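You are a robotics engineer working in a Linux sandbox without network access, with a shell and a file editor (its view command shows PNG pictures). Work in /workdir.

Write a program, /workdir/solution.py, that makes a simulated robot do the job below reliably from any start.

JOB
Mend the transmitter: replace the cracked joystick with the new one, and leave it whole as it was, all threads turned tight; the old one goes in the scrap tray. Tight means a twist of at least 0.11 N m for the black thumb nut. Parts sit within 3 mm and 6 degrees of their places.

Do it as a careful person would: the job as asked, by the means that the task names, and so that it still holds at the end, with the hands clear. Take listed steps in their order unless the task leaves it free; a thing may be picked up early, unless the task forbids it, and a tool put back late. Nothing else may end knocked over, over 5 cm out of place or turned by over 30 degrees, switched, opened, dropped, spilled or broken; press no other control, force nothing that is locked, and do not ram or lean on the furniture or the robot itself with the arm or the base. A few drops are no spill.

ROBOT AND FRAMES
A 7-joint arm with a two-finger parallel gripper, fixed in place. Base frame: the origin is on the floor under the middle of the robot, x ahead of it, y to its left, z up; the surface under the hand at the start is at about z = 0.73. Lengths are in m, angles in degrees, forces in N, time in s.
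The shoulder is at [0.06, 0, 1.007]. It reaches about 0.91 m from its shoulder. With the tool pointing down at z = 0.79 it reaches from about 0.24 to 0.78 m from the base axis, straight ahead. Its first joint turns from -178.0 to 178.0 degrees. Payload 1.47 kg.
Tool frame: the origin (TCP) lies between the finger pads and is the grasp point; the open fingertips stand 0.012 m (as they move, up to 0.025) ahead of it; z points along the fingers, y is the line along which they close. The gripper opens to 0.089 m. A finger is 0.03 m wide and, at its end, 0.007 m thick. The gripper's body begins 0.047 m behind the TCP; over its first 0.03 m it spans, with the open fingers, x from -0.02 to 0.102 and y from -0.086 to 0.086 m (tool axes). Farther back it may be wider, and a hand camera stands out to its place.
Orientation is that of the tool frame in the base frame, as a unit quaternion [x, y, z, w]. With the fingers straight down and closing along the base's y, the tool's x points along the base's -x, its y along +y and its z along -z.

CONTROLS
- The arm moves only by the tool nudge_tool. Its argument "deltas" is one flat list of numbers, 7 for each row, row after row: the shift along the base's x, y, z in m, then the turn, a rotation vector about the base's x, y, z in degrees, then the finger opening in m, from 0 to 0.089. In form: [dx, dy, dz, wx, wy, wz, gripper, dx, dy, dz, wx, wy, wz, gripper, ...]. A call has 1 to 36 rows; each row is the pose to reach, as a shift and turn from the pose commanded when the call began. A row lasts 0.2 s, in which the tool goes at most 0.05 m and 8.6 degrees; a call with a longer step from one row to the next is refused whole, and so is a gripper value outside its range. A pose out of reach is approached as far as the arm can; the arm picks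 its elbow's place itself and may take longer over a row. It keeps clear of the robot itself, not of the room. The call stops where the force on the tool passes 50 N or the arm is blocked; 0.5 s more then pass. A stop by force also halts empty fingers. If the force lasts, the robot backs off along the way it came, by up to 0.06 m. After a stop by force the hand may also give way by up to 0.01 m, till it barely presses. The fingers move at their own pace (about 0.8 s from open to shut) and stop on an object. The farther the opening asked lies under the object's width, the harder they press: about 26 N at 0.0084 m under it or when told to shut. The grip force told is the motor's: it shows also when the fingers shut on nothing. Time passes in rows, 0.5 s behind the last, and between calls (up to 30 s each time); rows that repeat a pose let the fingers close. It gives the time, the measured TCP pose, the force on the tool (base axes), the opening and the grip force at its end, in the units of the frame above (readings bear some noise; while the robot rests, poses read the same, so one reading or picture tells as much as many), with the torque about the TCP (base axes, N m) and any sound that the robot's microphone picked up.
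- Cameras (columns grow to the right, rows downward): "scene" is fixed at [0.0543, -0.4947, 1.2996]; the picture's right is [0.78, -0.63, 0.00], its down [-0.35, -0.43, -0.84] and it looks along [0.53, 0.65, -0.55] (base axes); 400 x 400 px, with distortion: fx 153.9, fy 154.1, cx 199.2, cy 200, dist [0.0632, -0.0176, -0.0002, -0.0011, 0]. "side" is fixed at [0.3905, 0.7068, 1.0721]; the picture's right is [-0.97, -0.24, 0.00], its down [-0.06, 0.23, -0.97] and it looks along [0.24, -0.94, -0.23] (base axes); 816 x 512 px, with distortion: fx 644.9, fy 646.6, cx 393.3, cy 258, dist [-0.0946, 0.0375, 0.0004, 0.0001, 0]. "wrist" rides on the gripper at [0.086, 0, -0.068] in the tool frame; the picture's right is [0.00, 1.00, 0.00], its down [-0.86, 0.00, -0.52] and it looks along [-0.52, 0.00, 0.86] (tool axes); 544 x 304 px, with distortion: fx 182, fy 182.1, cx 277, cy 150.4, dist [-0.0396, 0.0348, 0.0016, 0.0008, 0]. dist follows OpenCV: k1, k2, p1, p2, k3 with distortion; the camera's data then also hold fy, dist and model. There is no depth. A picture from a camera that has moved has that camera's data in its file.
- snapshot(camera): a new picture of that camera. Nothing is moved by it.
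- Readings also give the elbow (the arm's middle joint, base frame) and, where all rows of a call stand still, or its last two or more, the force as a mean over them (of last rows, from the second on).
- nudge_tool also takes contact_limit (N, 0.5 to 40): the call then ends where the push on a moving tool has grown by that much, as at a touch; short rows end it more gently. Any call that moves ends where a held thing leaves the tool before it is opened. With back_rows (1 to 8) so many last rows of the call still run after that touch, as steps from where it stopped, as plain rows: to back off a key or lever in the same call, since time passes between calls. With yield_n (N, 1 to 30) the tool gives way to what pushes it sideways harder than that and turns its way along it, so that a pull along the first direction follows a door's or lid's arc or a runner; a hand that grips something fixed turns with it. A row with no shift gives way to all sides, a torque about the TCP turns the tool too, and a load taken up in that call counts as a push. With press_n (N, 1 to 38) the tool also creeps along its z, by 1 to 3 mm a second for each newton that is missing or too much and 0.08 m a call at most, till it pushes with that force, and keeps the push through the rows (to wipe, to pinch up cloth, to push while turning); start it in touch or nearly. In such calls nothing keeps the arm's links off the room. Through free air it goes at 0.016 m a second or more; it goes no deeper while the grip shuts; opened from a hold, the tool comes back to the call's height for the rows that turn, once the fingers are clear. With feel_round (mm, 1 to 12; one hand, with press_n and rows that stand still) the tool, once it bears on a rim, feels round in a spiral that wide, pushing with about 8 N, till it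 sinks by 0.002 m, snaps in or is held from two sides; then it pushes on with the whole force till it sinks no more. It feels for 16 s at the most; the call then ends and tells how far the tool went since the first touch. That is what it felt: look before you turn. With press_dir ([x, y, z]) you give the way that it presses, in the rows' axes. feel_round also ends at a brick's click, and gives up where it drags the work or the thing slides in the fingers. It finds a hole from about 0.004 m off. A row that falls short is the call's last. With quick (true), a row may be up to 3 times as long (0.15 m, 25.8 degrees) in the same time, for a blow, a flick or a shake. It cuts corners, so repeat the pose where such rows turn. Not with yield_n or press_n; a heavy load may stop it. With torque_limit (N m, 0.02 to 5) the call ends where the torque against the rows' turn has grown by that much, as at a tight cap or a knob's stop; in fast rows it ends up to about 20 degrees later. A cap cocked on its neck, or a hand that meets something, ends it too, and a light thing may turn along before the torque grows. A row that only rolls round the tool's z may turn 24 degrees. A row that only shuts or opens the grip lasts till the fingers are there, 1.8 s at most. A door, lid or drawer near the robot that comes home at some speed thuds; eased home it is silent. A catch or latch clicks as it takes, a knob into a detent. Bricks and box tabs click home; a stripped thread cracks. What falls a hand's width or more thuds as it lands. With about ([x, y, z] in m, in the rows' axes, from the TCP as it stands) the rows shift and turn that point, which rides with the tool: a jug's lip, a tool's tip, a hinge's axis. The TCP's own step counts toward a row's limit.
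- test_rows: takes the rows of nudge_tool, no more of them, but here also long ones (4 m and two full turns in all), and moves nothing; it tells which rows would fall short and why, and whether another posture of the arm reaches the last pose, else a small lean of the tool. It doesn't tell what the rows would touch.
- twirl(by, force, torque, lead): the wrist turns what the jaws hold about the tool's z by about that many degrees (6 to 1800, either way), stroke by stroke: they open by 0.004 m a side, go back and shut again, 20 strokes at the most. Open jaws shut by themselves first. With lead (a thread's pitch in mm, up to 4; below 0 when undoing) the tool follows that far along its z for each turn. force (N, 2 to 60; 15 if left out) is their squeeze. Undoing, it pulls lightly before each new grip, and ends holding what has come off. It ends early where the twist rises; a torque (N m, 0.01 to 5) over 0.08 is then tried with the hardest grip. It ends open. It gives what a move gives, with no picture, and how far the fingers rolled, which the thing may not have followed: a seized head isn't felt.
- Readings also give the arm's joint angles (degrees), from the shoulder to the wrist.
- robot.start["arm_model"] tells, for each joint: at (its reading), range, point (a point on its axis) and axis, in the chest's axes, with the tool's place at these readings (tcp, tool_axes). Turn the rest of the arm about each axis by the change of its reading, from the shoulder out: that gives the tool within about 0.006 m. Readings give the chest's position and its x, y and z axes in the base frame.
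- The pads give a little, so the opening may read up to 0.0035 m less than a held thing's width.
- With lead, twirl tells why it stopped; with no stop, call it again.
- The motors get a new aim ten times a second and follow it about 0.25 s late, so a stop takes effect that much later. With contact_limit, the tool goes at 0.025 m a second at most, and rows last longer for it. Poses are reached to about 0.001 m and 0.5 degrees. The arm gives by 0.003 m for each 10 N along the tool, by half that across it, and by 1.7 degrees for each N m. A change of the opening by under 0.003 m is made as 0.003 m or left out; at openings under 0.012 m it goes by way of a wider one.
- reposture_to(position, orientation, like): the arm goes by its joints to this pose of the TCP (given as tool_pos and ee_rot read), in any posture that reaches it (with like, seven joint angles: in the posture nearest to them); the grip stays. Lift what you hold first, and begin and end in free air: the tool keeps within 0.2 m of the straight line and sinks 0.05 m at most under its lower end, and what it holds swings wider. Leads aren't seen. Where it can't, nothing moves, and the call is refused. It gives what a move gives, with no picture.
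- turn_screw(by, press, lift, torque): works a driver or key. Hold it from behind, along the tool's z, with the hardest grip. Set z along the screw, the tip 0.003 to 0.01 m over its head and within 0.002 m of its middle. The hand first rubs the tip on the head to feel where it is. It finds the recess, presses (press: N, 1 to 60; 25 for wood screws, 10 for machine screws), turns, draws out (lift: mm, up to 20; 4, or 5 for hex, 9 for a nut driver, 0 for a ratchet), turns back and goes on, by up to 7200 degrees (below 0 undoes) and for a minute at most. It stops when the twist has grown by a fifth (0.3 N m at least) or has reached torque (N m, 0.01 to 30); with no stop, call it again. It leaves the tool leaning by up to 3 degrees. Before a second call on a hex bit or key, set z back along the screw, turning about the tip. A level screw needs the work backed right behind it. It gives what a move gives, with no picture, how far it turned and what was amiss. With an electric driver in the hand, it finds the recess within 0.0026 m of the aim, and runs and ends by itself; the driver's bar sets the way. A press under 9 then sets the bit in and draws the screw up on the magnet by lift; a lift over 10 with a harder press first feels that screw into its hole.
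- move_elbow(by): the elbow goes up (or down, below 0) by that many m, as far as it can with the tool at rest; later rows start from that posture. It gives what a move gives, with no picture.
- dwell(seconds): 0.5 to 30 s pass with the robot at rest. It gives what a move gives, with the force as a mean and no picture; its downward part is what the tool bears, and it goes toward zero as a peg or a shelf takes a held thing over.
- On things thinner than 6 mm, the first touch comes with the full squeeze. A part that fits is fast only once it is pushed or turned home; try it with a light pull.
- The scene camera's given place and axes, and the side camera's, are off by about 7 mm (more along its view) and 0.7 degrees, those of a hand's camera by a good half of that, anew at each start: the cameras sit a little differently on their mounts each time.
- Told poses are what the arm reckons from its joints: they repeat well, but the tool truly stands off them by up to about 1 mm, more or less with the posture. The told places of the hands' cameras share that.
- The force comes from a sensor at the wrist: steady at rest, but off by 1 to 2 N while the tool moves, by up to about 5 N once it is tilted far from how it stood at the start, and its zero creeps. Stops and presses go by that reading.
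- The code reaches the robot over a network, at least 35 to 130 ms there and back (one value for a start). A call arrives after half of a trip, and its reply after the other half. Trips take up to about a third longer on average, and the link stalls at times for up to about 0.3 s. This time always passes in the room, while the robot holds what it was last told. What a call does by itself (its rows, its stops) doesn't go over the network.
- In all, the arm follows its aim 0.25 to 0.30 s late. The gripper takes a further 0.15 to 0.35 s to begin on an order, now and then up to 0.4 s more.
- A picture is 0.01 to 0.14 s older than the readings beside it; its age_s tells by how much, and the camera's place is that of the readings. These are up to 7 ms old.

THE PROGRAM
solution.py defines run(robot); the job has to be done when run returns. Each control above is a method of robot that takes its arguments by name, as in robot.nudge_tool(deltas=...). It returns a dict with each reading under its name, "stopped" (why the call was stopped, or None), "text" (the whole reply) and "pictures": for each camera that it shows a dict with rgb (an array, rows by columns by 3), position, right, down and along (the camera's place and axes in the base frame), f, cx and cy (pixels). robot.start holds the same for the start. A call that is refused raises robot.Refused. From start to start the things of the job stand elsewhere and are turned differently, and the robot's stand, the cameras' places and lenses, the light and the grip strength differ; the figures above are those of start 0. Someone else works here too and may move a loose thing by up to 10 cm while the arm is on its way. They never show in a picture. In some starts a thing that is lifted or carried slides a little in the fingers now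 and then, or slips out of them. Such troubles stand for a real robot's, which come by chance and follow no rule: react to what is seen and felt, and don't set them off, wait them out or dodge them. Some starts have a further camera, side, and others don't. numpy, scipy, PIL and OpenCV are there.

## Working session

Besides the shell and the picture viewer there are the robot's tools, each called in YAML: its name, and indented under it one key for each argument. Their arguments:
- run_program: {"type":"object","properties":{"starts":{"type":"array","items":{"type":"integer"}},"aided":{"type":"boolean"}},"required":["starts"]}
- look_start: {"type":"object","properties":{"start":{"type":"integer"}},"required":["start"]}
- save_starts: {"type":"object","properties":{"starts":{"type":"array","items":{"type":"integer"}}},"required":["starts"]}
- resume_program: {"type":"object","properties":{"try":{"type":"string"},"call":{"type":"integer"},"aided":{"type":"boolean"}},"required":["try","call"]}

Start 0 reads:
time_s: 0.0
tool_pos: [0.4777, -0.2391, 0.9856]
ee_rot: [0.0, 1.0, 0.0, 0.0]
contact_force: [0.0, 0.0, 0.0]
ft_torque: [0.0, 0.0, 0.0]
finger_gap: 0.0887
grasp_force: 0.0
joint angles: [-16.1, 1.6, -13.9, 112.1, 0.4, 66.4, 149.8]
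elbow: [0.1131, -0.0279, 1.2991]
chest position: [0.0001, 0.0001, 1.007]
chest axes: [[1.0, 0.0004, 0.0], [-0.0004, 1.0, 0.0], [0.0, 0.0, 1.0]]
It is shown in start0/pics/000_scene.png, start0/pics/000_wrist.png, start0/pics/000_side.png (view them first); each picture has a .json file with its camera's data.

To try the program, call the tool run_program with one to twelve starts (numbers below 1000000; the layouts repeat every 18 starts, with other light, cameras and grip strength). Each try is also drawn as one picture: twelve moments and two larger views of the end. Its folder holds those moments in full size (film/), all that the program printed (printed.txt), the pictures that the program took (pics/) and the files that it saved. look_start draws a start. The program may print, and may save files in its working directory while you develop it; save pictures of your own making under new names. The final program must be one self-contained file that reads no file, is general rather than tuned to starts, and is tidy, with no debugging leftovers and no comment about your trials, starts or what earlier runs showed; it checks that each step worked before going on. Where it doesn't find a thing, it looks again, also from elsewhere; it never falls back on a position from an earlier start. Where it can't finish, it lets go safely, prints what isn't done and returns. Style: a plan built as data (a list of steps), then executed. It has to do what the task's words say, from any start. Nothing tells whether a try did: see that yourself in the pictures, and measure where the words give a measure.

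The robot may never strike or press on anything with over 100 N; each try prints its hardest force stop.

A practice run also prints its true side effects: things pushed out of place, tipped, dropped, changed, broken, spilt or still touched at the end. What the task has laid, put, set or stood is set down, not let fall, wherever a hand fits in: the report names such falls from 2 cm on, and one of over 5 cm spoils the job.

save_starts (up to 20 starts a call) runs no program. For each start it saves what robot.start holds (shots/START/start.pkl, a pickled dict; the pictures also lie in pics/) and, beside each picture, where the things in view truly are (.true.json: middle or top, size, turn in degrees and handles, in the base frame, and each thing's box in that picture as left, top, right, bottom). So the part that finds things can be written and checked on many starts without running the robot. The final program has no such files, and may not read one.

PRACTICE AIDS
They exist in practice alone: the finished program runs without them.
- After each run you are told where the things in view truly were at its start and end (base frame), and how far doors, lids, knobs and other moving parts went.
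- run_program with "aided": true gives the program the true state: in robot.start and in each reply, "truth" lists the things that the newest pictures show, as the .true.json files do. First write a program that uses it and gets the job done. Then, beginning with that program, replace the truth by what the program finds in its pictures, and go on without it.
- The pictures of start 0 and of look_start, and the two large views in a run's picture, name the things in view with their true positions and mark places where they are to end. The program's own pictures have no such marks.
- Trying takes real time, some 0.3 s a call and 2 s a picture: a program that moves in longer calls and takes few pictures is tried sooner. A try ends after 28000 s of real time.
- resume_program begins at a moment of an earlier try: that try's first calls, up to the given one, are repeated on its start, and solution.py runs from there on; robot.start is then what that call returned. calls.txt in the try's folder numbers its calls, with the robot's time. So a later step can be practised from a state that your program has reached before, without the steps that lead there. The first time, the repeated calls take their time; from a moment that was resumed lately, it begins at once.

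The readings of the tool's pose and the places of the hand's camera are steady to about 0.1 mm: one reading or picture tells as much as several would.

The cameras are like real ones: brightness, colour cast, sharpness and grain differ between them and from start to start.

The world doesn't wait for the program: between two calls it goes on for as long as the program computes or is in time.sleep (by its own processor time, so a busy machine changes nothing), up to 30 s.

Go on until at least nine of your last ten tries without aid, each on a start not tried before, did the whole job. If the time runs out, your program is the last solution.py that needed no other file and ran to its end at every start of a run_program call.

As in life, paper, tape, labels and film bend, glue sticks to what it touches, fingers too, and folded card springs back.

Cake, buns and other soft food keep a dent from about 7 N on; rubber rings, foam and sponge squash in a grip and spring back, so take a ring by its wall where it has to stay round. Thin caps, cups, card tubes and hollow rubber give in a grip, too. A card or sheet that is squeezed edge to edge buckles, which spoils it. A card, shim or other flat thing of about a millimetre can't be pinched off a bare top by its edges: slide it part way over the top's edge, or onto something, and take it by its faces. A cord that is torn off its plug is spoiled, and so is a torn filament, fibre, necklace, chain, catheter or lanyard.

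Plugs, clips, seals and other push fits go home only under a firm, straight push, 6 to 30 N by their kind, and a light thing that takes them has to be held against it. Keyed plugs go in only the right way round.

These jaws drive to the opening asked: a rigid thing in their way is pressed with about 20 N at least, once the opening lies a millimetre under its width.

```bash
cd /workdir; ls -laR . | head -50; for f in start0/pics/*.json; do echo $f; cat $f; echo; done; nproc; free -g; python3 -V; python3 -c "import cv2, numpy, scipy; print(cv2.__version__, numpy.__version__, scipy.__version__)"
```

```text
.:
total 16
drwxr-xr-x  4 agent agent 4096 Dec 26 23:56 .
drwxr-xr-x 22 root  root  4096 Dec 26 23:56 ..
drwxr-xr-x  2 agent agent 4096 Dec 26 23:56 pics
drwxr-xr-x  3 agent agent 4096 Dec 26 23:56 start0

./pics:
total 8
drwxr-xr-x 2 agent agent 4096 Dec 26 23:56 .
drwxr-xr-x 4 agent agent 4096 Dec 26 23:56 ..

./start0:
total 12
drwxr-xr-x 3 agent agent 4096 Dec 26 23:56 .
drwxr-xr-x 4 agent agent 4096 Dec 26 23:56 ..
drwxr-xr-x 2 agent agent 4096 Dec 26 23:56 pics

./start0/pics:
total 1072
drwxr-xr-x 2 agent agent   4096 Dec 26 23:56 .
drwxr-xr-x 3 agent agent   4096 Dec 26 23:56 ..
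-rw-r--r-- 1 agent agent    279 Jan  1  1970 000_scene.json
-rw-r--r-- 1 agent agent 293861 Jan  1  1970 000_scene.png
-rw-r--r-- 1 agent agent    277 Jan  1  1970 000_side.json
-rw-r--r-- 1 agent agent 578623 Jan  1  1970 000_side.png
-rw-r--r-- 1 agent agent    275 Jan  1  1970 000_wrist.json
-rw-r--r-- 1 agent agent 199570 Jan  1  1970 000_wrist.png
start0/pics/000_scene.json
{"position": [0.0543, -0.4947, 1.2996], "right": [0.7757, -0.6312, 0.0], "down": [-0.3466, -0.4259, -0.8358], "along": [0.5275, 0.6483, -0.5491], "f": 153.9, "cx": 199.2, "cy": 200.0, "fy": 154.1, "dist": [0.0632, -0.0176, -0.0002, -0.0011, 0], "model": "radial", "age_s": 0.039}
start0/pics/000_side.json
{"position": [0.3905, 0.7068, 1.0721], "right": [-0.9697, -0.2444, 0.0], "down": [-0.0572, 0.2268, -0.9723], "along": [0.2377, -0.9428, -0.2339], "f": 644.9, "cx": 393.3, "cy": 258.0, "fy": 646.6, "dist": [-0.0946, 0.0375, 0.0004, 0.0001, 0], "model": "radial", "age_s": 0.037}
start0/pics/000_wrist.json
{"position": [0.3906, -0.2395, 1.0533], "right": [-0.0008, 1.0, -0.0002], "down": [0.8557, 0.0008, 0.5174], "along": [0.5174, 0.0002, -0.8557], "f": 182.0, "cx": 277.0, "cy": 150.4, "fy": 182.1, "dist": [-0.0396, 0.0348, 0.0016, 0.0008, 0], "model": "radial", "age_s": 0.018}
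2
               total        used        free      shared  buff/cache   available
Mem:               3           0           3           0           0           3
Swap:              0           0           0
Python 3.13.15
4.12.0 2.3.5 1.16.1
```

View /workdir/start0/pics/000_scene.png

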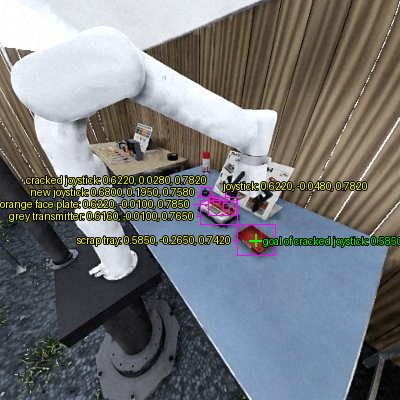

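View /workdir/start0/pics/000_wrist.png

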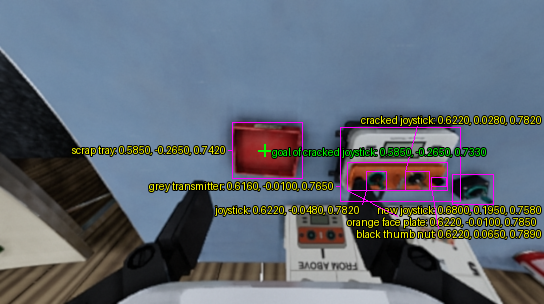

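View /workdir/start0/pics/000_side.png

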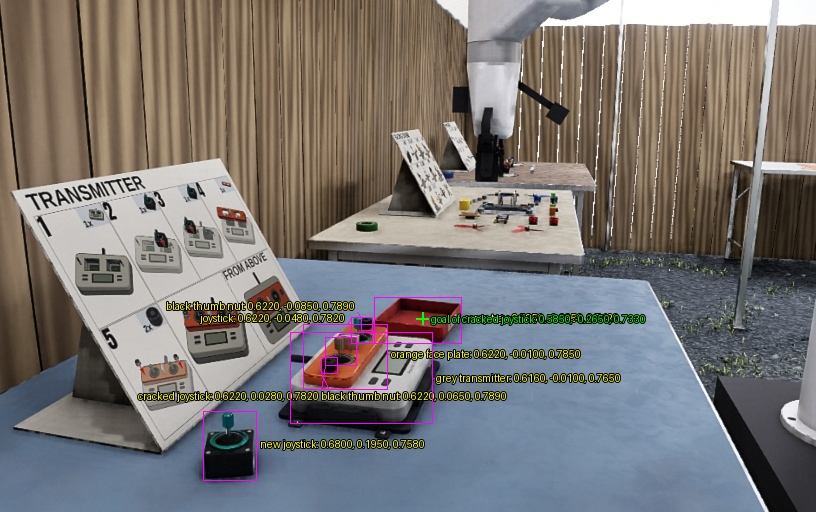

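save_starts:
  starts: [0,1,2,3,4,5,6,7,8,9,10,11,12,13,14,15,16,17]

```text
shots/0: start.pkl, pics/000_scene.true.json, pics/000_wrist.true.json, pics/000_side.true.json
shots/1: start.pkl, pics/000_scene.true.json, pics/000_wrist.true.json, pics/000_side.true.json
shots/2: start.pkl, pics/000_scene.true.json, pics/000_wrist.true.json, pics/000_side.true.json
shots/3: start.pkl, pics/000_scene.true.json, pics/000_wrist.true.json, pics/000_side.true.json
shots/4: start.pkl, pics/000_scene.true.json, pics/000_wrist.true.json, pics/000_side.true.json
shots/5: start.pkl, pics/000_scene.true.json, pics/000_wrist.true.json, pics/000_side.true.json
shots/6: start.pkl, pics/000_scene.true.json, pics/000_wrist.true.json, pics/000_side.true.json
shots/7: start.pkl, pics/000_scene.true.json, pics/000_wrist.true.json, pics/000_side.true.json
shots/8: start.pkl, pics/000_scene.true.json, pics/000_wrist.true.json, pics/000_side.true.json
shots/9: start.pkl, pics/000_scene.true.json, pics/000_wrist.true.json, pics/000_side.true.json
shots/10: start.pkl, pics/000_scene.true.json, pics/000_wrist.true.json, pics/000_side.true.json
shots/11: start.pkl, pics/000_scene.true.json, pics/000_wrist.true.json, pics/000_side.true.json
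shots/12: start.pkl, pics/000_scene.true.json, pics/000_wrist.true.json, pics/000_side.true.json
shots/13: start.pkl, pics/000_scene.true.json, pics/000_wrist.true.json, pics/000_side.true.json
shots/14: start.pkl, pics/000_scene.true.json, pics/000_wrist.true.json, pics/000_side.true.json
shots/15: start.pkl, pics/000_scene.true.json, pics/000_wrist.true.json, pics/000_side.true.json
shots/16: start.pkl, pics/000_scene.true.json, pics/000_wrist.true.json, pics/000_side.true.json
shots/17: start.pkl, pics/000_scene.true.json, pics/000_wrist.true.json, pics/000_side.true.json
```

```bash
cd /workdir; ls -R shots/0; cat shots/0/pics/*.true.json; python3 -c "
import pickle
d=pickle.load(open('shots/0/start.pkl','rb'))
for k,v in d.items():
    if k=='pictures':
        for c,p in v.items():
            print(c,{a:(b.shape if hasattr(b,'shape') else b) for a,b in p.items()})
    else: print(k,':',v)
"
```

```text
shots/0:
pics
start.pkl

shots/0/pics:
000_scene.json
000_scene.png
000_scene.true.json
000_side.json
000_side.png
000_side.true.json
000_wrist.json
000_wrist.png
000_wrist.true.json
{"time_s": 0.0, "things": [{"name": "new joystick", "centre": [0.68, 0.195, 0.758], "size": [0.046, 0.046, 0.056], "yaw": 114.0, "tilt": 0, "foot_top_z": [0.73, 0.786], "box": [201, 187, 210, 197]}, {"name": "joystick", "centre": [0.622, -0.048, 0.782], "size": [0.046, 0.046, 0.056], "yaw": -90.0, "tilt": 0, "foot_top_z": [0.754, 0.81], "box": [223, 203, 229, 210]}, {"name": "orange face plate", "centre": [0.622, -0.01, 0.785], "size": [0.176, 0.057, 0.031], "yaw": -90.0, "tilt": 0, "foot_top_z": [0.77, 0.801], "box": [208, 197, 236, 215]}, {"name": "black thumb nut", "centre": [0.622, 0.065, 0.789], "size": [0.018, 0.018, 0.013], "yaw": -90.0, "tilt": 0, "foot_top_z": [0.783, 0.796]},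 {"name": "black thumb nut", "centre": [0.622, -0.085, 0.789], "size": [0.018, 0.018, 0.013], "yaw": -90.0, "tilt": 0, "foot_top_z": [0.783, 0.796]}, {"name": "cracked joystick", "centre": [0.622, 0.028, 0.782], "size": [0.046, 0.046, 0.056], "yaw": -90.0, "tilt": 0, "foot_top_z": [0.754, 0.81], "box": [213, 198, 219, 203]}, {"name": "scrap tray inside", "top": [0.585, -0.265, 0.733], "size": [0.122, 0.102], "yaw": -95.0}, {"name": "scrap tray", "centre": [0.585, -0.265, 0.742], "size": [0.13, 0.11, 0.024], "yaw": -95.0, "tilt": 0, "foot_top_z": [0.73, 0.754], "box": [237, 224, 275, 255]}, {"name": "grey transmitter", "centre": [0.616, -0.01, 0.765], "size": [0.186, 0.168, 0.058], "yaw": -90.0, "tilt": 0, "foot_top_z": [0.736, 0.794], "box": [200, 200, 237, 224]}]}{"time_s": 0.0, "things": [{"name": "new joystick", "centre": [0.68, 0.195, 0.758], "size": [0.046, 0.046, 0.056], "yaw": 114.0, "tilt": 0, "foot_top_z": [0.73, 0.786], "box": [203, 411, 256, 480]}, {"name": "joystick", "centre": [0.622, -0.048, 0.782], "size": [0.046, 0.046, 0.056], "yaw": -90.0, "tilt": 0, "foot_top_z": [0.754, 0.81], "box": [351, 317, 372, 343]}, {"name": "orange face plate", "centre": [0.622, -0.01, 0.785], "size": [0.176, 0.057, 0.031], "yaw": -90.0, "tilt": 0, "foot_top_z": [0.77, 0.801], "box": [303, 324, 387, 389]}, {"name": "black thumb nut", "centre": [0.622, 0.065, 0.789], "size": [0.018, 0.018, 0.013], "yaw": -90.0, "tilt": 0, "foot_top_z": [0.783, 0.796], "box": [321, 357, 337, 373]}, {"name": "black thumb nut", "centre": [0.622, -0.085, 0.789], "size": [0.018, 0.018, 0.013], "yaw": -90.0, "tilt": 0, "foot_top_z": [0.783, 0.796], "box": [361, 317, 372, 330]}, {"name": "cracked joystick", "centre": [0.622, 0.028, 0.782], "size": [0.046, 0.046, 0.056], "yaw": -90.0, "tilt": 0, "foot_top_z":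 [0.754, 0.81], "box": [325, 337, 356, 365]}, {"name": "scrap tray inside", "top": [0.585, -0.265, 0.733], "size": [0.122, 0.102], "yaw": -95.0}, {"name": "scrap tray", "centre": [0.585, -0.265, 0.742], "size": [0.13, 0.11, 0.024], "yaw": -95.0, "tilt": 0, "foot_top_z": [0.73, 0.754], "box": [374, 297, 461, 343]}, {"name": "grey transmitter", "centre": [0.616, -0.01, 0.765], "size": [0.186, 0.168, 0.058], "yaw": -90.0, "tilt": 0, "foot_top_z": [0.736, 0.794], "box": [290, 332, 432, 423]}]}{"time_s": 0.0, "things": [{"name": "new joystick", "centre": [0.68, 0.195, 0.758], "size": [0.046, 0.046, 0.056], "yaw": 114.0, "tilt": 0, "foot_top_z": [0.73, 0.786], "box": [452, 174, 493, 204]}, {"name": "joystick", "centre": [0.622, -0.048, 0.782], "size": [0.046, 0.046, 0.056], "yaw": -90.0, "tilt": 0, "foot_top_z": [0.754, 0.81], "box": [366, 171, 386, 190]}, {"name": "orange face plate", "centre": [0.622, -0.01, 0.785], "size": [0.176, 0.057, 0.031], "yaw": -90.0, "tilt": 0, "foot_top_z": [0.77, 0.801], "box": [347, 162, 447, 190]}, {"name": "black thumb nut", "centre": [0.622, 0.065, 0.789], "size": [0.018, 0.018, 0.013], "yaw": -90.0, "tilt": 0, "foot_top_z": [0.783, 0.796], "box": [431, 177, 446, 186]}, {"name": "black thumb nut", "centre": [0.622, -0.085, 0.789], "size": [0.018, 0.018, 0.013], "yaw": -90.0, "tilt": 0, "foot_top_z": [0.783, 0.796]}, {"name": "cracked joystick", "centre": [0.622, 0.028, 0.782], "size": [0.046, 0.046, 0.056], "yaw": -90.0, "tilt": 0, "foot_top_z": [0.754, 0.81], "box": [405, 171, 429, 190]}, {"name": "scrap tray inside", "top": [0.585, -0.265, 0.733], "size": [0.122, 0.102], "yaw": -95.0}, {"name": "scrap tray", "centre": [0.585, -0.265, 0.742], "size": [0.13, 0.11, 0.024], "yaw": -95.0, "tilt": 0, "foot_top_z": [0.73, 0.754], "box": [232, 122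, 302, 178]}, {"name": "grey transmitter", "centre": [0.616, -0.01, 0.765], "size": [0.186, 0.168, 0.058], "yaw": -90.0, "tilt": 0, "foot_top_z": [0.736, 0.794], "box": [340, 127, 460, 201]}]}stopped : None
text : time_s: 0.0
tool_pos: [0.4777, -0.2391, 0.9856]
ee_rot: [0.0, 1.0, 0.0, 0.0]
contact_force: [0.0, 0.0, 0.0]
ft_torque: [0.0, 0.0, 0.0]
finger_gap: 0.0887
grasp_force: 0.0
joint angles: [-16.1, 1.6, -13.9, 112.1, 0.4, 66.4, 149.8]
elbow: [0.1131, -0.0279, 1.2991]
chest position: [0.0001, 0.0001, 1.007]
chest axes: [[1.0, 0.0004, 0.0], [-0.0004, 1.0, 0.0], [0.0, 0.0, 1.0]]
time_s : 0.0
tool_pos : [0.4777, -0.2391, 0.9856]
ee_rot : [0.0, 1.0, 0.0, 0.0]
contact_force : [0.0, 0.0, 0.0]
ft_torque : [0.0, 0.0, 0.0]
finger_gap : 0.0887
grasp_force : 0.0
joint angles : [-16.1, 1.6, -13.9, 112.1, 0.4, 66.4, 149.8]
elbow : [0.1131, -0.0279, 1.2991]
chest position : [0.0001, 0.0001, 1.007]
chest axes : [[1.0, 0.0004, 0.0], [-0.0004, 1.0, 0.0], [0.0, 0.0, 1.0]]
scene {'position': (3,), 'right': (3,), 'down': (3,), 'along': (3,), 'f': 153.9, 'cx': 199.2, 'cy': 200.0, 'fy': 154.1, 'dist': (5,), 'model': 'radial', 'age_s': 0.039, 'rgb': (400, 400, 3)}
wrist {'position': (3,), 'right': (3,), 'down': (3,), 'along': (3,), 'f': 182.0, 'cx': 277.0, 'cy': 150.4, 'fy': 182.1, 'dist': (5,), 'model': 'radial', 'age_s': 0.018, 'rgb': (304, 544, 3)}
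side {'position': (3,), 'right': (3,), 'down': (3,), 'along': (3,), 'f': 644.9, 'cx': 393.3, 'cy': 258.0, 'fy': 646.6, 'dist': (5,), 'model': 'radial', 'age_s': 0.037, 'rgb': (512, 816, 3)}
arm_model : {'at': [-16.1, 1.56, -13.91, 112.09, 0.43, 66.41, 149.8], 'range': [[-175.0, 175.0], [-116.0, 118.0], [-175.0, 175.0], [-3.0, 181.0], [-175.0, 175.0], [-95.0, 178.0], [-175.0, 175.0]], 'point': [[0.06, 0.0, 0.0], [0.06, 0.0, 0.0], [0.0677, -0.0022, 0.2929], [0.1131, -0.0285, 0.2915], [0.4115, -0.2013, 0.2254], [0.4115, -0.2013, 0.2254], [0.4772, -0.2395, 0.1284]], 'axis': [[0.0, 0.0, 1.0], [0.2774, 0.9608, 0.0], [0.0262, -0.0076, 0.9996], [0.5001, 0.8659, -0.0066], [0.7922, -0.4606, -0.4004], [0.5027, 0.8644, 0.0004], [0.0, 0.0004, -1.0]], 'slides': [False, False, False, False, False, False, False], 'tcp': [0.4772, -0.2394, -0.0214], 'tool_axes': [[-1.0, -0.0003, 0.0], [-0.0003, 1.0, 0.0004], [0.0, 0.0004, -1.0]]}
```

```bash
cd /workdir; cat > lst.py <<'E'
import json,pickle,glob,sys
for s in range(18):
    d=pickle.load(open(f'shots/{s}/start.pkl','rb'))
    print('==',s,d['tool_pos'],d['ee_rot'],d['joint angles'],list(d['pictures']), d['chest position'])
    seen={}
    for f in glob.glob(f'shots/{s}/pics/*.true.json'):
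        for t in json.load(open(f))['things']:
            k=(t['name'],tuple(t.get('centre',t.get('top'))))
            seen[k]=t
    for k,t in sorted(seen.items()):
        print('   ',k,t['size'],t['yaw'],t.get('foot_top_z'))
E
python3 lst.py
```

```text
== 0 [0.4777, -0.2391, 0.9856] [0.0, 1.0, 0.0, 0.0] [-16.1, 1.6, -13.9, 112.1, 0.4, 66.4, 149.8] ['scene', 'wrist', 'side'] [0.0001, 0.0001, 1.007]
    ('black thumb nut', (0.622, -0.085, 0.789)) [0.018, 0.018, 0.013] -90.0 [0.783, 0.796]
    ('black thumb nut', (0.622, 0.065, 0.789)) [0.018, 0.018, 0.013] -90.0 [0.783, 0.796]
    ('cracked joystick', (0.622, 0.028, 0.782)) [0.046, 0.046, 0.056] -90.0 [0.754, 0.81]
    ('grey transmitter', (0.616, -0.01, 0.765)) [0.186, 0.168, 0.058] -90.0 [0.736, 0.794]
    ('joystick', (0.622, -0.048, 0.782)) [0.046, 0.046, 0.056] -90.0 [0.754, 0.81]
    ('new joystick', (0.68, 0.195, 0.758)) [0.046, 0.046, 0.056] 114.0 [0.73, 0.786]
    ('orange face plate', (0.622, -0.01, 0.785)) [0.176, 0.057, 0.031] -90.0 [0.77, 0.801]
    ('scrap tray', (0.585, -0.265, 0.742)) [0.13, 0.11, 0.024] -95.0 [0.73, 0.754]
    ('scrap tray inside', (0.585, -0.265, 0.733)) [0.122, 0.102] -95.0 None
== 1 [0.3787, -0.1015, 1.0726] [-0.001, 1.0, 0.0, 0.0] [-91.7, -51.4, 46.2, 123.2, 34.6, 96.4, 125.5] ['scene', 'wrist', 'side'] [-0.0001, -0.0001, 1.0069]
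    ('black thumb nut', (0.415, -0.535, 0.789)) [0.018, 0.018, 0.013] -135.0 [0.783, 0.796]
    ('black thumb nut', (0.521, -0.429, 0.789)) [0.018, 0.018, 0.013] -135.0 [0.783, 0.796]
    ('cracked joystick', (0.495, -0.455, 0.782)) [0.046, 0.046, 0.056] -135.0 [0.754, 0.81]
    ('joystick', (0.441, -0.509, 0.782)) [0.046, 0.046, 0.056] -135.0 [0.754, 0.81]
    ('new joystick', (0.596, -0.192, 0.758)) [0.046, 0.046, 0.056] 15.0 [0.73, 0.786]
    ('orange face plate', (0.468, -0.482, 0.785)) [0.176, 0.057, 0.031] -135.0 [0.77, 0.801]
    ('scrap tray inside', (0.293, -0.672, 0.733)) [0.122, 0.102] -122.0 None
== 2 [0.4483, -0.2901, 0.9991] [0.001, 1.0, 0.0, 0.0] [-39.6, 1.7, 2.8, 109.6, -0.1, 68.6, 143.5] ['scene', 'wrist', 'side'] [0.0, 0.0, 1.0071]
    ('black thumb nut', (0.556, -0.465, 0.789)) [0.018, 0.018, 0.013] -135.0 [0.783, 0.796]
    ('black thumb nut', (0.662, -0.359, 0.789)) [0.018, 0.018, 0.013] -135.0 [0.783, 0.796]
    ('cracked joystick', (0.636, -0.385, 0.782)) [0.046, 0.046, 0.056] -135.0 [0.754, 0.81]
    ('grey transmitter', (0.605, -0.407, 0.765)) [0.186, 0.168, 0.058] -135.0 [0.736, 0.794]
    ('joystick', (0.583, -0.439, 0.782)) [0.046, 0.046, 0.056] -135.0 [0.754, 0.81]
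    ('new joystick', (0.765, -0.304, 0.758)) [0.046, 0.046, 0.056] -97.0 [0.73, 0.786]
    ('orange face plate', (0.609, -0.412, 0.785)) [0.176, 0.057, 0.031] -135.0 [0.77, 0.801]
    ('scrap tray', (0.353, -0.549, 0.742)) [0.13, 0.11, 0.024] -145.0 [0.73, 0.754]
    ('scrap tray inside', (0.353, -0.549, 0.733)) [0.122, 0.102] -145.0 None
== 3 [0.3815, -0.2639, 1.0663] [0.0, 1.0, 0.0, 0.0] [-36.9, -12.3, -2.2, 113.5, -0.5, 78.7, 141.1] ['scene', 'wrist', 'side'] [-0.0002, 0.0001, 1.0071]
    ('black thumb nut', (0.521, -0.429, 0.789)) [0.018, 0.018, 0.013] -135.0 [0.783, 0.796]
    ('black thumb nut', (0.627, -0.323, 0.789)) [0.018, 0.018, 0.013] -135.0 [0.783, 0.796]
    ('cracked joystick', (0.601, -0.349, 0.782)) [0.046, 0.046, 0.056] -135.0 [0.754, 0.81]
    ('grey transmitter', (0.57, -0.372, 0.765)) [0.186, 0.168, 0.058] -135.0 [0.736, 0.794]
    ('joystick', (0.547, -0.403, 0.782)) [0.046, 0.046, 0.056] -135.0 [0.754, 0.81]
    ('new joystick', (0.711, -0.179, 0.758)) [0.046, 0.046, 0.056] -110.0 [0.73, 0.786]
    ('orange face plate', (0.574, -0.376, 0.785)) [0.176, 0.057, 0.031] -135.0 [0.77, 0.801]
    ('scrap tray', (0.353, -0.447, 0.742)) [0.13, 0.11, 0.024] -159.0 [0.73, 0.754]
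    ('scrap tray inside', (0.353, -0.447, 0.733)) [0.122, 0.102] -159.0 None
== 4 [0.4599, -0.0519, 1.0538] [-0.001, 1.0, 0.0, 0.0] [-93.5, -45.9, 60.1, 115.0, 38.5, 91.8, 138.2] ['scene', 'wrist', 'side'] [-0.0002, 0.0, 1.0069]
    ('black thumb nut', (0.622, 0.015, 0.789)) [0.018, 0.018, 0.013] -90.0 [0.783, 0.796]
    ('black thumb nut', (0.622, 0.165, 0.789)) [0.018, 0.018, 0.013] -90.0 [0.783, 0.796]
    ('cracked joystick', (0.622, 0.128, 0.782)) [0.046, 0.046, 0.056] -90.0 [0.754, 0.81]
    ('grey transmitter', (0.616, 0.09, 0.765)) [0.186, 0.168, 0.058] -90.0 [0.736, 0.794]
    ('joystick', (0.622, 0.052, 0.782)) [0.046, 0.046, 0.056] -90.0 [0.754, 0.81]
    ('new joystick', (0.636, 0.402, 0.758)) [0.046, 0.046, 0.056] -155.0 [0.73, 0.786]
    ('orange face plate', (0.622, 0.09, 0.785)) [0.176, 0.057, 0.031] -90.0 [0.77, 0.801]
    ('scrap tray', (0.499, -0.105, 0.742)) [0.13, 0.11, 0.024] -108.0 [0.73, 0.754]
    ('scrap tray inside', (0.499, -0.105, 0.733)) [0.122, 0.102] -108.0 None
== 5 [0.302, -0.3626, 1.0321] [-0.001, 1.0, 0.0, 0.0] [-55.2, -8.3, -1.0, 115.2, -0.1, 73.1, 123.8] ['scene', 'wrist', 'side'] [-0.0, 0.0, 1.0068]
    ('black thumb nut', (0.622, -0.135, 0.789)) [0.018, 0.018, 0.013] -90.0 [0.783, 0.796]
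    ('black thumb nut', (0.622, 0.015, 0.789)) [0.018, 0.018, 0.013] -90.0 [0.783, 0.796]
    ('cracked joystick', (0.622, -0.022, 0.782)) [0.046, 0.046, 0.056] -90.0 [0.754, 0.81]
    ('joystick', (0.622, -0.098, 0.782)) [0.046, 0.046, 0.056] -90.0 [0.754, 0.81]
    ('new joystick', (0.515, 0.096, 0.758)) [0.046, 0.046, 0.056] 169.0 [0.73, 0.786]
    ('orange face plate', (0.622, -0.06, 0.785)) [0.176, 0.057, 0.031] -90.0 [0.77, 0.801]
    ('scrap tray', (0.56, -0.37, 0.742)) [0.13, 0.11, 0.024] -119.0 [0.73, 0.754]
    ('scrap tray inside', (0.56, -0.37, 0.733)) [0.122, 0.102] -119.0 None
== 6 [0.0114, -0.4711, 1.0915] [0.0, 1.0, -0.001, 0.0] [-94.2, -0.8, -1.7, 97.5, 0.0, 83.3, 84.2] ['scene', 'wrist', 'side'] [0.0001, -0.0001, 1.0071]
    ('black thumb nut', (0.415, -0.535, 0.789)) [0.018, 0.018, 0.013] -135.0 [0.783, 0.796]
    ('black thumb nut', (0.521, -0.429, 0.789)) [0.018, 0.018, 0.013] -135.0 [0.783, 0.796]
    ('cracked joystick', (0.495, -0.455, 0.782)) [0.046, 0.046, 0.056] -135.0 [0.754, 0.81]
    ('joystick', (0.441, -0.509, 0.782)) [0.046, 0.046, 0.056] -135.0 [0.754, 0.81]
    ('new joystick', (0.675, -0.3, 0.758)) [0.046, 0.046, 0.056] -116.0 [0.73, 0.786]
    ('orange face plate', (0.468, -0.482, 0.785)) [0.176, 0.057, 0.031] -135.0 [0.77, 0.801]
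    ('scrap tray inside', (0.333, -0.644, 0.733)) [0.122, 0.102] -123.0 None
== 7 [0.4473, 0.1201, 1.0169] [0.0, 1.0, 0.0, 0.0] [96.6, -39.3, -61.9, 121.0, -34.3, 81.7, -133.1] ['scene', 'wrist', 'side'] [0.0001, -0.0, 1.0068]
    ('black thumb nut', (0.622, 0.015, 0.789)) [0.018, 0.018, 0.013] -90.0 [0.783, 0.796]
    ('black thumb nut', (0.622, 0.165, 0.789)) [0.018, 0.018, 0.013] -90.0 [0.783, 0.796]
    ('cracked joystick', (0.622, 0.128, 0.782)) [0.046, 0.046, 0.056] -90.0 [0.754, 0.81]
    ('grey transmitter', (0.616, 0.09, 0.765)) [0.186, 0.168, 0.058] -90.0 [0.736, 0.794]
    ('joystick', (0.622, 0.052, 0.782)) [0.046, 0.046, 0.056] -90.0 [0.754, 0.81]
    ('new joystick', (0.54, 0.266, 0.758)) [0.046, 0.046, 0.056] -17.0 [0.73, 0.786]
    ('orange face plate', (0.622, 0.09, 0.785)) [0.176, 0.057, 0.031] -90.0 [0.77, 0.801]
    ('scrap tray', (0.562, -0.142, 0.742)) [0.13, 0.11, 0.024] -87.0 [0.73, 0.754]
    ('scrap tray inside', (0.562, -0.142, 0.733)) [0.122, 0.102] -87.0 None
== 8 [0.3075, -0.3085, 1.0825] [0.0, 1.0, 0.0, 0.0] [-49.6, -16.1, -1.5, 114.5, -0.4, 81.6, 129.1] ['scene', 'wrist', 'side'] [0.0, 0.0001, 1.0069]
    ('black thumb nut', (0.486, -0.535, 0.789)) [0.018, 0.018, 0.013] -135.0 [0.783, 0.796]
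    ('black thumb nut', (0.592, -0.429, 0.789)) [0.018, 0.018, 0.013] -135.0 [0.783, 0.796]
    ('cracked joystick', (0.566, -0.455, 0.782)) [0.046, 0.046, 0.056] -135.0 [0.754, 0.81]
    ('grey transmitter', (0.535, -0.478, 0.765)) [0.186, 0.168, 0.058] -135.0 [0.736, 0.794]
    ('joystick', (0.512, -0.509, 0.782)) [0.046, 0.046, 0.056] -135.0 [0.754, 0.81]
    ('new joystick', (0.678, -0.358, 0.758)) [0.046, 0.046, 0.056] -99.0 [0.73, 0.786]
    ('orange face plate', (0.539, -0.482, 0.785)) [0.176, 0.057, 0.031] -135.0 [0.77, 0.801]
    ('scrap tray inside', (0.354, -0.612, 0.733)) [0.122, 0.102] -115.0 None
== 9 [0.465, -0.2626, 1.016] [0.0, 1.0, 0.0, 0.0] [-29.5, 1.0, -3.5, 107.7, 0.1, 71.3, 147.0] ['scene', 'wrist', 'side'] [0.0, 0.0001, 1.007]
    ('black thumb nut', (0.415, -0.535, 0.789)) [0.018, 0.018, 0.013] -135.0 [0.783, 0.796]
    ('black thumb nut', (0.521, -0.429, 0.789)) [0.018, 0.018, 0.013] -135.0 [0.783, 0.796]
    ('cracked joystick', (0.495, -0.455, 0.782)) [0.046, 0.046, 0.056] -135.0 [0.754, 0.81]
    ('grey transmitter', (0.464, -0.478, 0.765)) [0.186, 0.168, 0.058] -135.0 [0.736, 0.794]
    ('joystick', (0.441, -0.509, 0.782)) [0.046, 0.046, 0.056] -135.0 [0.754, 0.81]
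    ('new joystick', (0.513, -0.289, 0.758)) [0.046, 0.046, 0.056] 171.0 [0.73, 0.786]
    ('orange face plate', (0.468, -0.482, 0.785)) [0.176, 0.057, 0.031] -135.0 [0.77, 0.801]
    ('scrap tray inside', (0.25, -0.704, 0.733)) [0.122, 0.102] -135.0 None
== 10 [0.4211, 0.2784, 1.0731] [0.0, 1.0, 0.0, 0.0] [37.2, -4.5, 0.3, 104.5, 0.0, 80.0, -142.4] ['scene', 'wrist', 'side'] [0.0001, -0.0, 1.0067]
    ('black thumb nut', (0.622, -0.135, 0.789)) [0.018, 0.018, 0.013] -90.0 [0.783, 0.796]
    ('black thumb nut', (0.622, 0.015, 0.789)) [0.018, 0.018, 0.013] -90.0 [0.783, 0.796]
    ('cracked joystick', (0.622, -0.022, 0.782)) [0.046, 0.046, 0.056] -90.0 [0.754, 0.81]
    ('joystick', (0.622, -0.098, 0.782)) [0.046, 0.046, 0.056] -90.0 [0.754, 0.81]
    ('new joystick', (0.53, 0.114, 0.758)) [0.046, 0.046, 0.056] 134.0 [0.73, 0.786]
    ('orange face plate', (0.622, -0.06, 0.785)) [0.176, 0.057, 0.031] -90.0 [0.77, 0.801]
    ('scrap tray inside', (0.623, -0.329, 0.733)) [0.122, 0.102] -71.0 None
== 11 [0.3883, -0.2518, 1.0792] [0.0, 1.0, 0.0, 0.0] [-38.6, -12.6, 1.0, 111.9, 0.2, 80.7, 142.3] ['scene', 'wrist', 'side'] [-0.0001, 0.0001, 1.007]
    ('black thumb nut', (0.45, -0.571, 0.789)) [0.018, 0.018, 0.013] -135.0 [0.783, 0.796]
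    ('black thumb nut', (0.556, -0.465, 0.789)) [0.018, 0.018, 0.013] -135.0 [0.783, 0.796]
    ('cracked joystick', (0.53, -0.491, 0.782)) [0.046, 0.046, 0.056] -135.0 [0.754, 0.81]
    ('grey transmitter', (0.499, -0.513, 0.765)) [0.186, 0.168, 0.058] -135.0 [0.736, 0.794]
    ('joystick', (0.476, -0.545, 0.782)) [0.046, 0.046, 0.056] -135.0 [0.754, 0.81]
    ('new joystick', (0.499, -0.217, 0.758)) [0.046, 0.046, 0.056] -120.0 [0.73, 0.786]
    ('orange face plate', (0.503, -0.518, 0.785)) [0.176, 0.057, 0.031] -135.0 [0.77, 0.801]
    ('scrap tray inside', (0.235, -0.648, 0.733)) [0.122, 0.102] -117.0 None
== 12 [0.4517, -0.1027, 1.0272] [0.0, 1.0, 0.0, 0.0] [-100.5, -46.9, 62.1, 118.8, 40.2, 88.3, 130.3] ['scene', 'wrist', 'side'] [-0.0, -0.0002, 1.0069]
    ('black thumb nut', (0.622, -0.135, 0.789)) [0.018, 0.018, 0.013] -90.0 [0.783, 0.796]
    ('black thumb nut', (0.622, 0.015, 0.789)) [0.018, 0.018, 0.013] -90.0 [0.783, 0.796]
    ('cracked joystick', (0.622, -0.022, 0.782)) [0.046, 0.046, 0.056] -90.0 [0.754, 0.81]
    ('grey transmitter', (0.616, -0.06, 0.765)) [0.186, 0.168, 0.058] -90.0 [0.736, 0.794]
    ('joystick', (0.622, -0.098, 0.782)) [0.046, 0.046, 0.056] -90.0 [0.754, 0.81]
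    ('new joystick', (0.657, 0.227, 0.758)) [0.046, 0.046, 0.056] 131.0 [0.73, 0.786]
    ('orange face plate', (0.622, -0.06, 0.785)) [0.176, 0.057, 0.031] -90.0 [0.77, 0.801]
    ('scrap tray', (0.632, -0.298, 0.742)) [0.13, 0.11, 0.024] -77.0 [0.73, 0.754]
    ('scrap tray inside', (0.632, -0.298, 0.733)) [0.122, 0.102] -77.0 None
    ('transmitter leaflet', (0.849, -0.145, 0.863)) [0.42, 0.193, 0.265] -80.0 [0.73, 0.995]
== 13 [0.4465, -0.1208, 1.0602] [0.0, 1.0, 0.001, 0.0] [-101.6, -42.7, 59.8, 114.1, 35.9, 90.7, 130.5] ['scene', 'wrist', 'side'] [-0.0, -0.0, 1.0072]
    ('black thumb nut', (0.622, -0.035, 0.789)) [0.018, 0.018, 0.013] -90.0 [0.783, 0.796]
    ('black thumb nut', (0.622, 0.115, 0.789)) [0.018, 0.018, 0.013] -90.0 [0.783, 0.796]
    ('cracked joystick', (0.622, 0.078, 0.782)) [0.046, 0.046, 0.056] -90.0 [0.754, 0.81]
    ('grey transmitter', (0.616, 0.04, 0.765)) [0.186, 0.168, 0.058] -90.0 [0.736, 0.794]
    ('joystick', (0.622, 0.002, 0.782)) [0.046, 0.046, 0.056] -90.0 [0.754, 0.81]
    ('new joystick', (0.623, 0.221, 0.758)) [0.046, 0.046, 0.056] -126.0 [0.73, 0.786]
    ('orange face plate', (0.622, 0.04, 0.785)) [0.176, 0.057, 0.031] -90.0 [0.77, 0.801]
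    ('scrap tray', (0.645, -0.173, 0.742)) [0.13, 0.11, 0.024] -68.0 [0.73, 0.754]
    ('scrap tray inside', (0.645, -0.173, 0.733)) [0.122, 0.102] -68.0 None
== 14 [0.4371, -0.3067, 1.0284] [-0.001, 1.0, 0.0, 0.001] [-36.0, 1.3, -3.2, 105.3, 0.1, 73.3, 140.7] ['scene', 'wrist', 'side'] [-0.0001, -0.0, 1.0071]
    ('black thumb nut', (0.622, -0.135, 0.789)) [0.018, 0.018, 0.013] -90.0 [0.783, 0.796]
    ('black thumb nut', (0.622, 0.015, 0.789)) [0.018, 0.018, 0.013] -90.0 [0.783, 0.796]
    ('cracked joystick', (0.622, -0.022, 0.782)) [0.046, 0.046, 0.056] -90.0 [0.754, 0.81]
    ('grey transmitter', (0.616, -0.06, 0.765)) [0.186, 0.168, 0.058] -90.0 [0.736, 0.794]
    ('joystick', (0.622, -0.098, 0.782)) [0.046, 0.046, 0.056] -90.0 [0.754, 0.81]
    ('new joystick', (0.46, 0.116, 0.758)) [0.046, 0.046, 0.056] 12.0 [0.73, 0.786]
    ('orange face plate', (0.622, -0.06, 0.785)) [0.176, 0.057, 0.031] -90.0 [0.77, 0.801]
    ('scrap tray', (0.682, -0.315, 0.742)) [0.13, 0.11, 0.024] -66.0 [0.73, 0.754]
    ('scrap tray inside', (0.682, -0.315, 0.733)) [0.122, 0.102] -66.0 None
== 15 [0.4431, -0.1331, 1.0292] [-0.001, 1.0, 0.001, -0.001] [-102.5, -43.1, 61.9, 118.7, 37.2, 86.2, 128.4] ['scene', 'wrist', 'side'] [-0.0, 0.0001, 1.007]
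    ('black thumb nut', (0.622, -0.085, 0.789)) [0.018, 0.018, 0.013] -90.0 [0.783, 0.796]
    ('black thumb nut', (0.622, 0.065, 0.789)) [0.018, 0.018, 0.013] -90.0 [0.783, 0.796]
    ('cracked joystick', (0.622, 0.028, 0.782)) [0.046, 0.046, 0.056] -90.0 [0.754, 0.81]
    ('grey transmitter', (0.616, -0.01, 0.765)) [0.186, 0.168, 0.058] -90.0 [0.736, 0.794]
    ('joystick', (0.622, -0.048, 0.782)) [0.046, 0.046, 0.056] -90.0 [0.754, 0.81]
    ('new joystick', (0.428, 0.149, 0.758)) [0.046, 0.046, 0.056] -52.0 [0.73, 0.786]
    ('orange face plate', (0.622, -0.01, 0.785)) [0.176, 0.057, 0.031] -90.0 [0.77, 0.801]
    ('scrap tray', (0.617, -0.26, 0.742)) [0.13, 0.11, 0.024] -111.0 [0.73, 0.754]
    ('scrap tray inside', (0.617, -0.26, 0.733)) [0.122, 0.102] -111.0 None
== 16 [0.4557, 0.2788, 1.0344] [0.0, 1.0, 0.0, 0.0] [32.6, 0.9, 2.6, 104.8, -0.1, 74.3, -144.8] ['scene', 'wrist', 'side'] [0.0, 0.0, 1.007]
    ('black thumb nut', (0.622, -0.135, 0.789)) [0.018, 0.018, 0.013] -90.0 [0.783, 0.796]
    ('black thumb nut', (0.622, 0.015, 0.789)) [0.018, 0.018, 0.013] -90.0 [0.783, 0.796]
    ('cracked joystick', (0.622, -0.022, 0.782)) [0.046, 0.046, 0.056] -90.0 [0.754, 0.81]
    ('joystick', (0.622, -0.098, 0.782)) [0.046, 0.046, 0.056] -90.0 [0.754, 0.81]
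    ('new joystick', (0.676, 0.096, 0.758)) [0.046, 0.046, 0.056] 84.0 [0.73, 0.786]
    ('orange face plate', (0.622, -0.06, 0.785)) [0.176, 0.057, 0.031] -90.0 [0.77, 0.801]
    ('scrap tray inside', (0.682, -0.314, 0.733)) [0.122, 0.102] -89.0 None
== 17 [0.4543, -0.0871, 1.0035] [-0.002, 1.0, -0.001, -0.002] [-97.9, -47.6, 64.0, 122.0, 41.6, 85.2, 131.9] ['scene', 'wrist', 'side'] [-0.0, 0.0, 1.0071]
    ('black thumb nut', (0.415, -0.535, 0.789)) [0.018, 0.018, 0.013] -135.0 [0.783, 0.796]
    ('black thumb nut', (0.521, -0.429, 0.789)) [0.018, 0.018, 0.013] -135.0 [0.783, 0.796]
    ('cracked joystick', (0.495, -0.455, 0.782)) [0.046, 0.046, 0.056] -135.0 [0.754, 0.81]
    ('joystick', (0.441, -0.509, 0.782)) [0.046, 0.046, 0.056] -135.0 [0.754, 0.81]
    ('new joystick', (0.639, -0.453, 0.758)) [0.046, 0.046, 0.056] -118.0 [0.73, 0.786]
    ('orange face plate', (0.468, -0.482, 0.785)) [0.176, 0.057, 0.031] -135.0 [0.77, 0.801]
    ('scrap tray inside', (0.343, -0.662, 0.733)) [0.122, 0.102] -162.0 None
```

```bash
cd /workdir; python3 -c "
from PIL import Image
im=Image.open('shots/0/pics/000_side.png')
im.crop((0,150,480,500)).resize((1440,1050),Image.LANCZOS).save('a.png')
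W=Image.new('RGB',(544*3,304*6))
for s in range(18):
    W.paste(Image.open(f'shots/{s}/pics/000_wrist.png'),((s%3)*544,(s//3)*304))
W.save('b.png')
"
```

```text
(no output)
```

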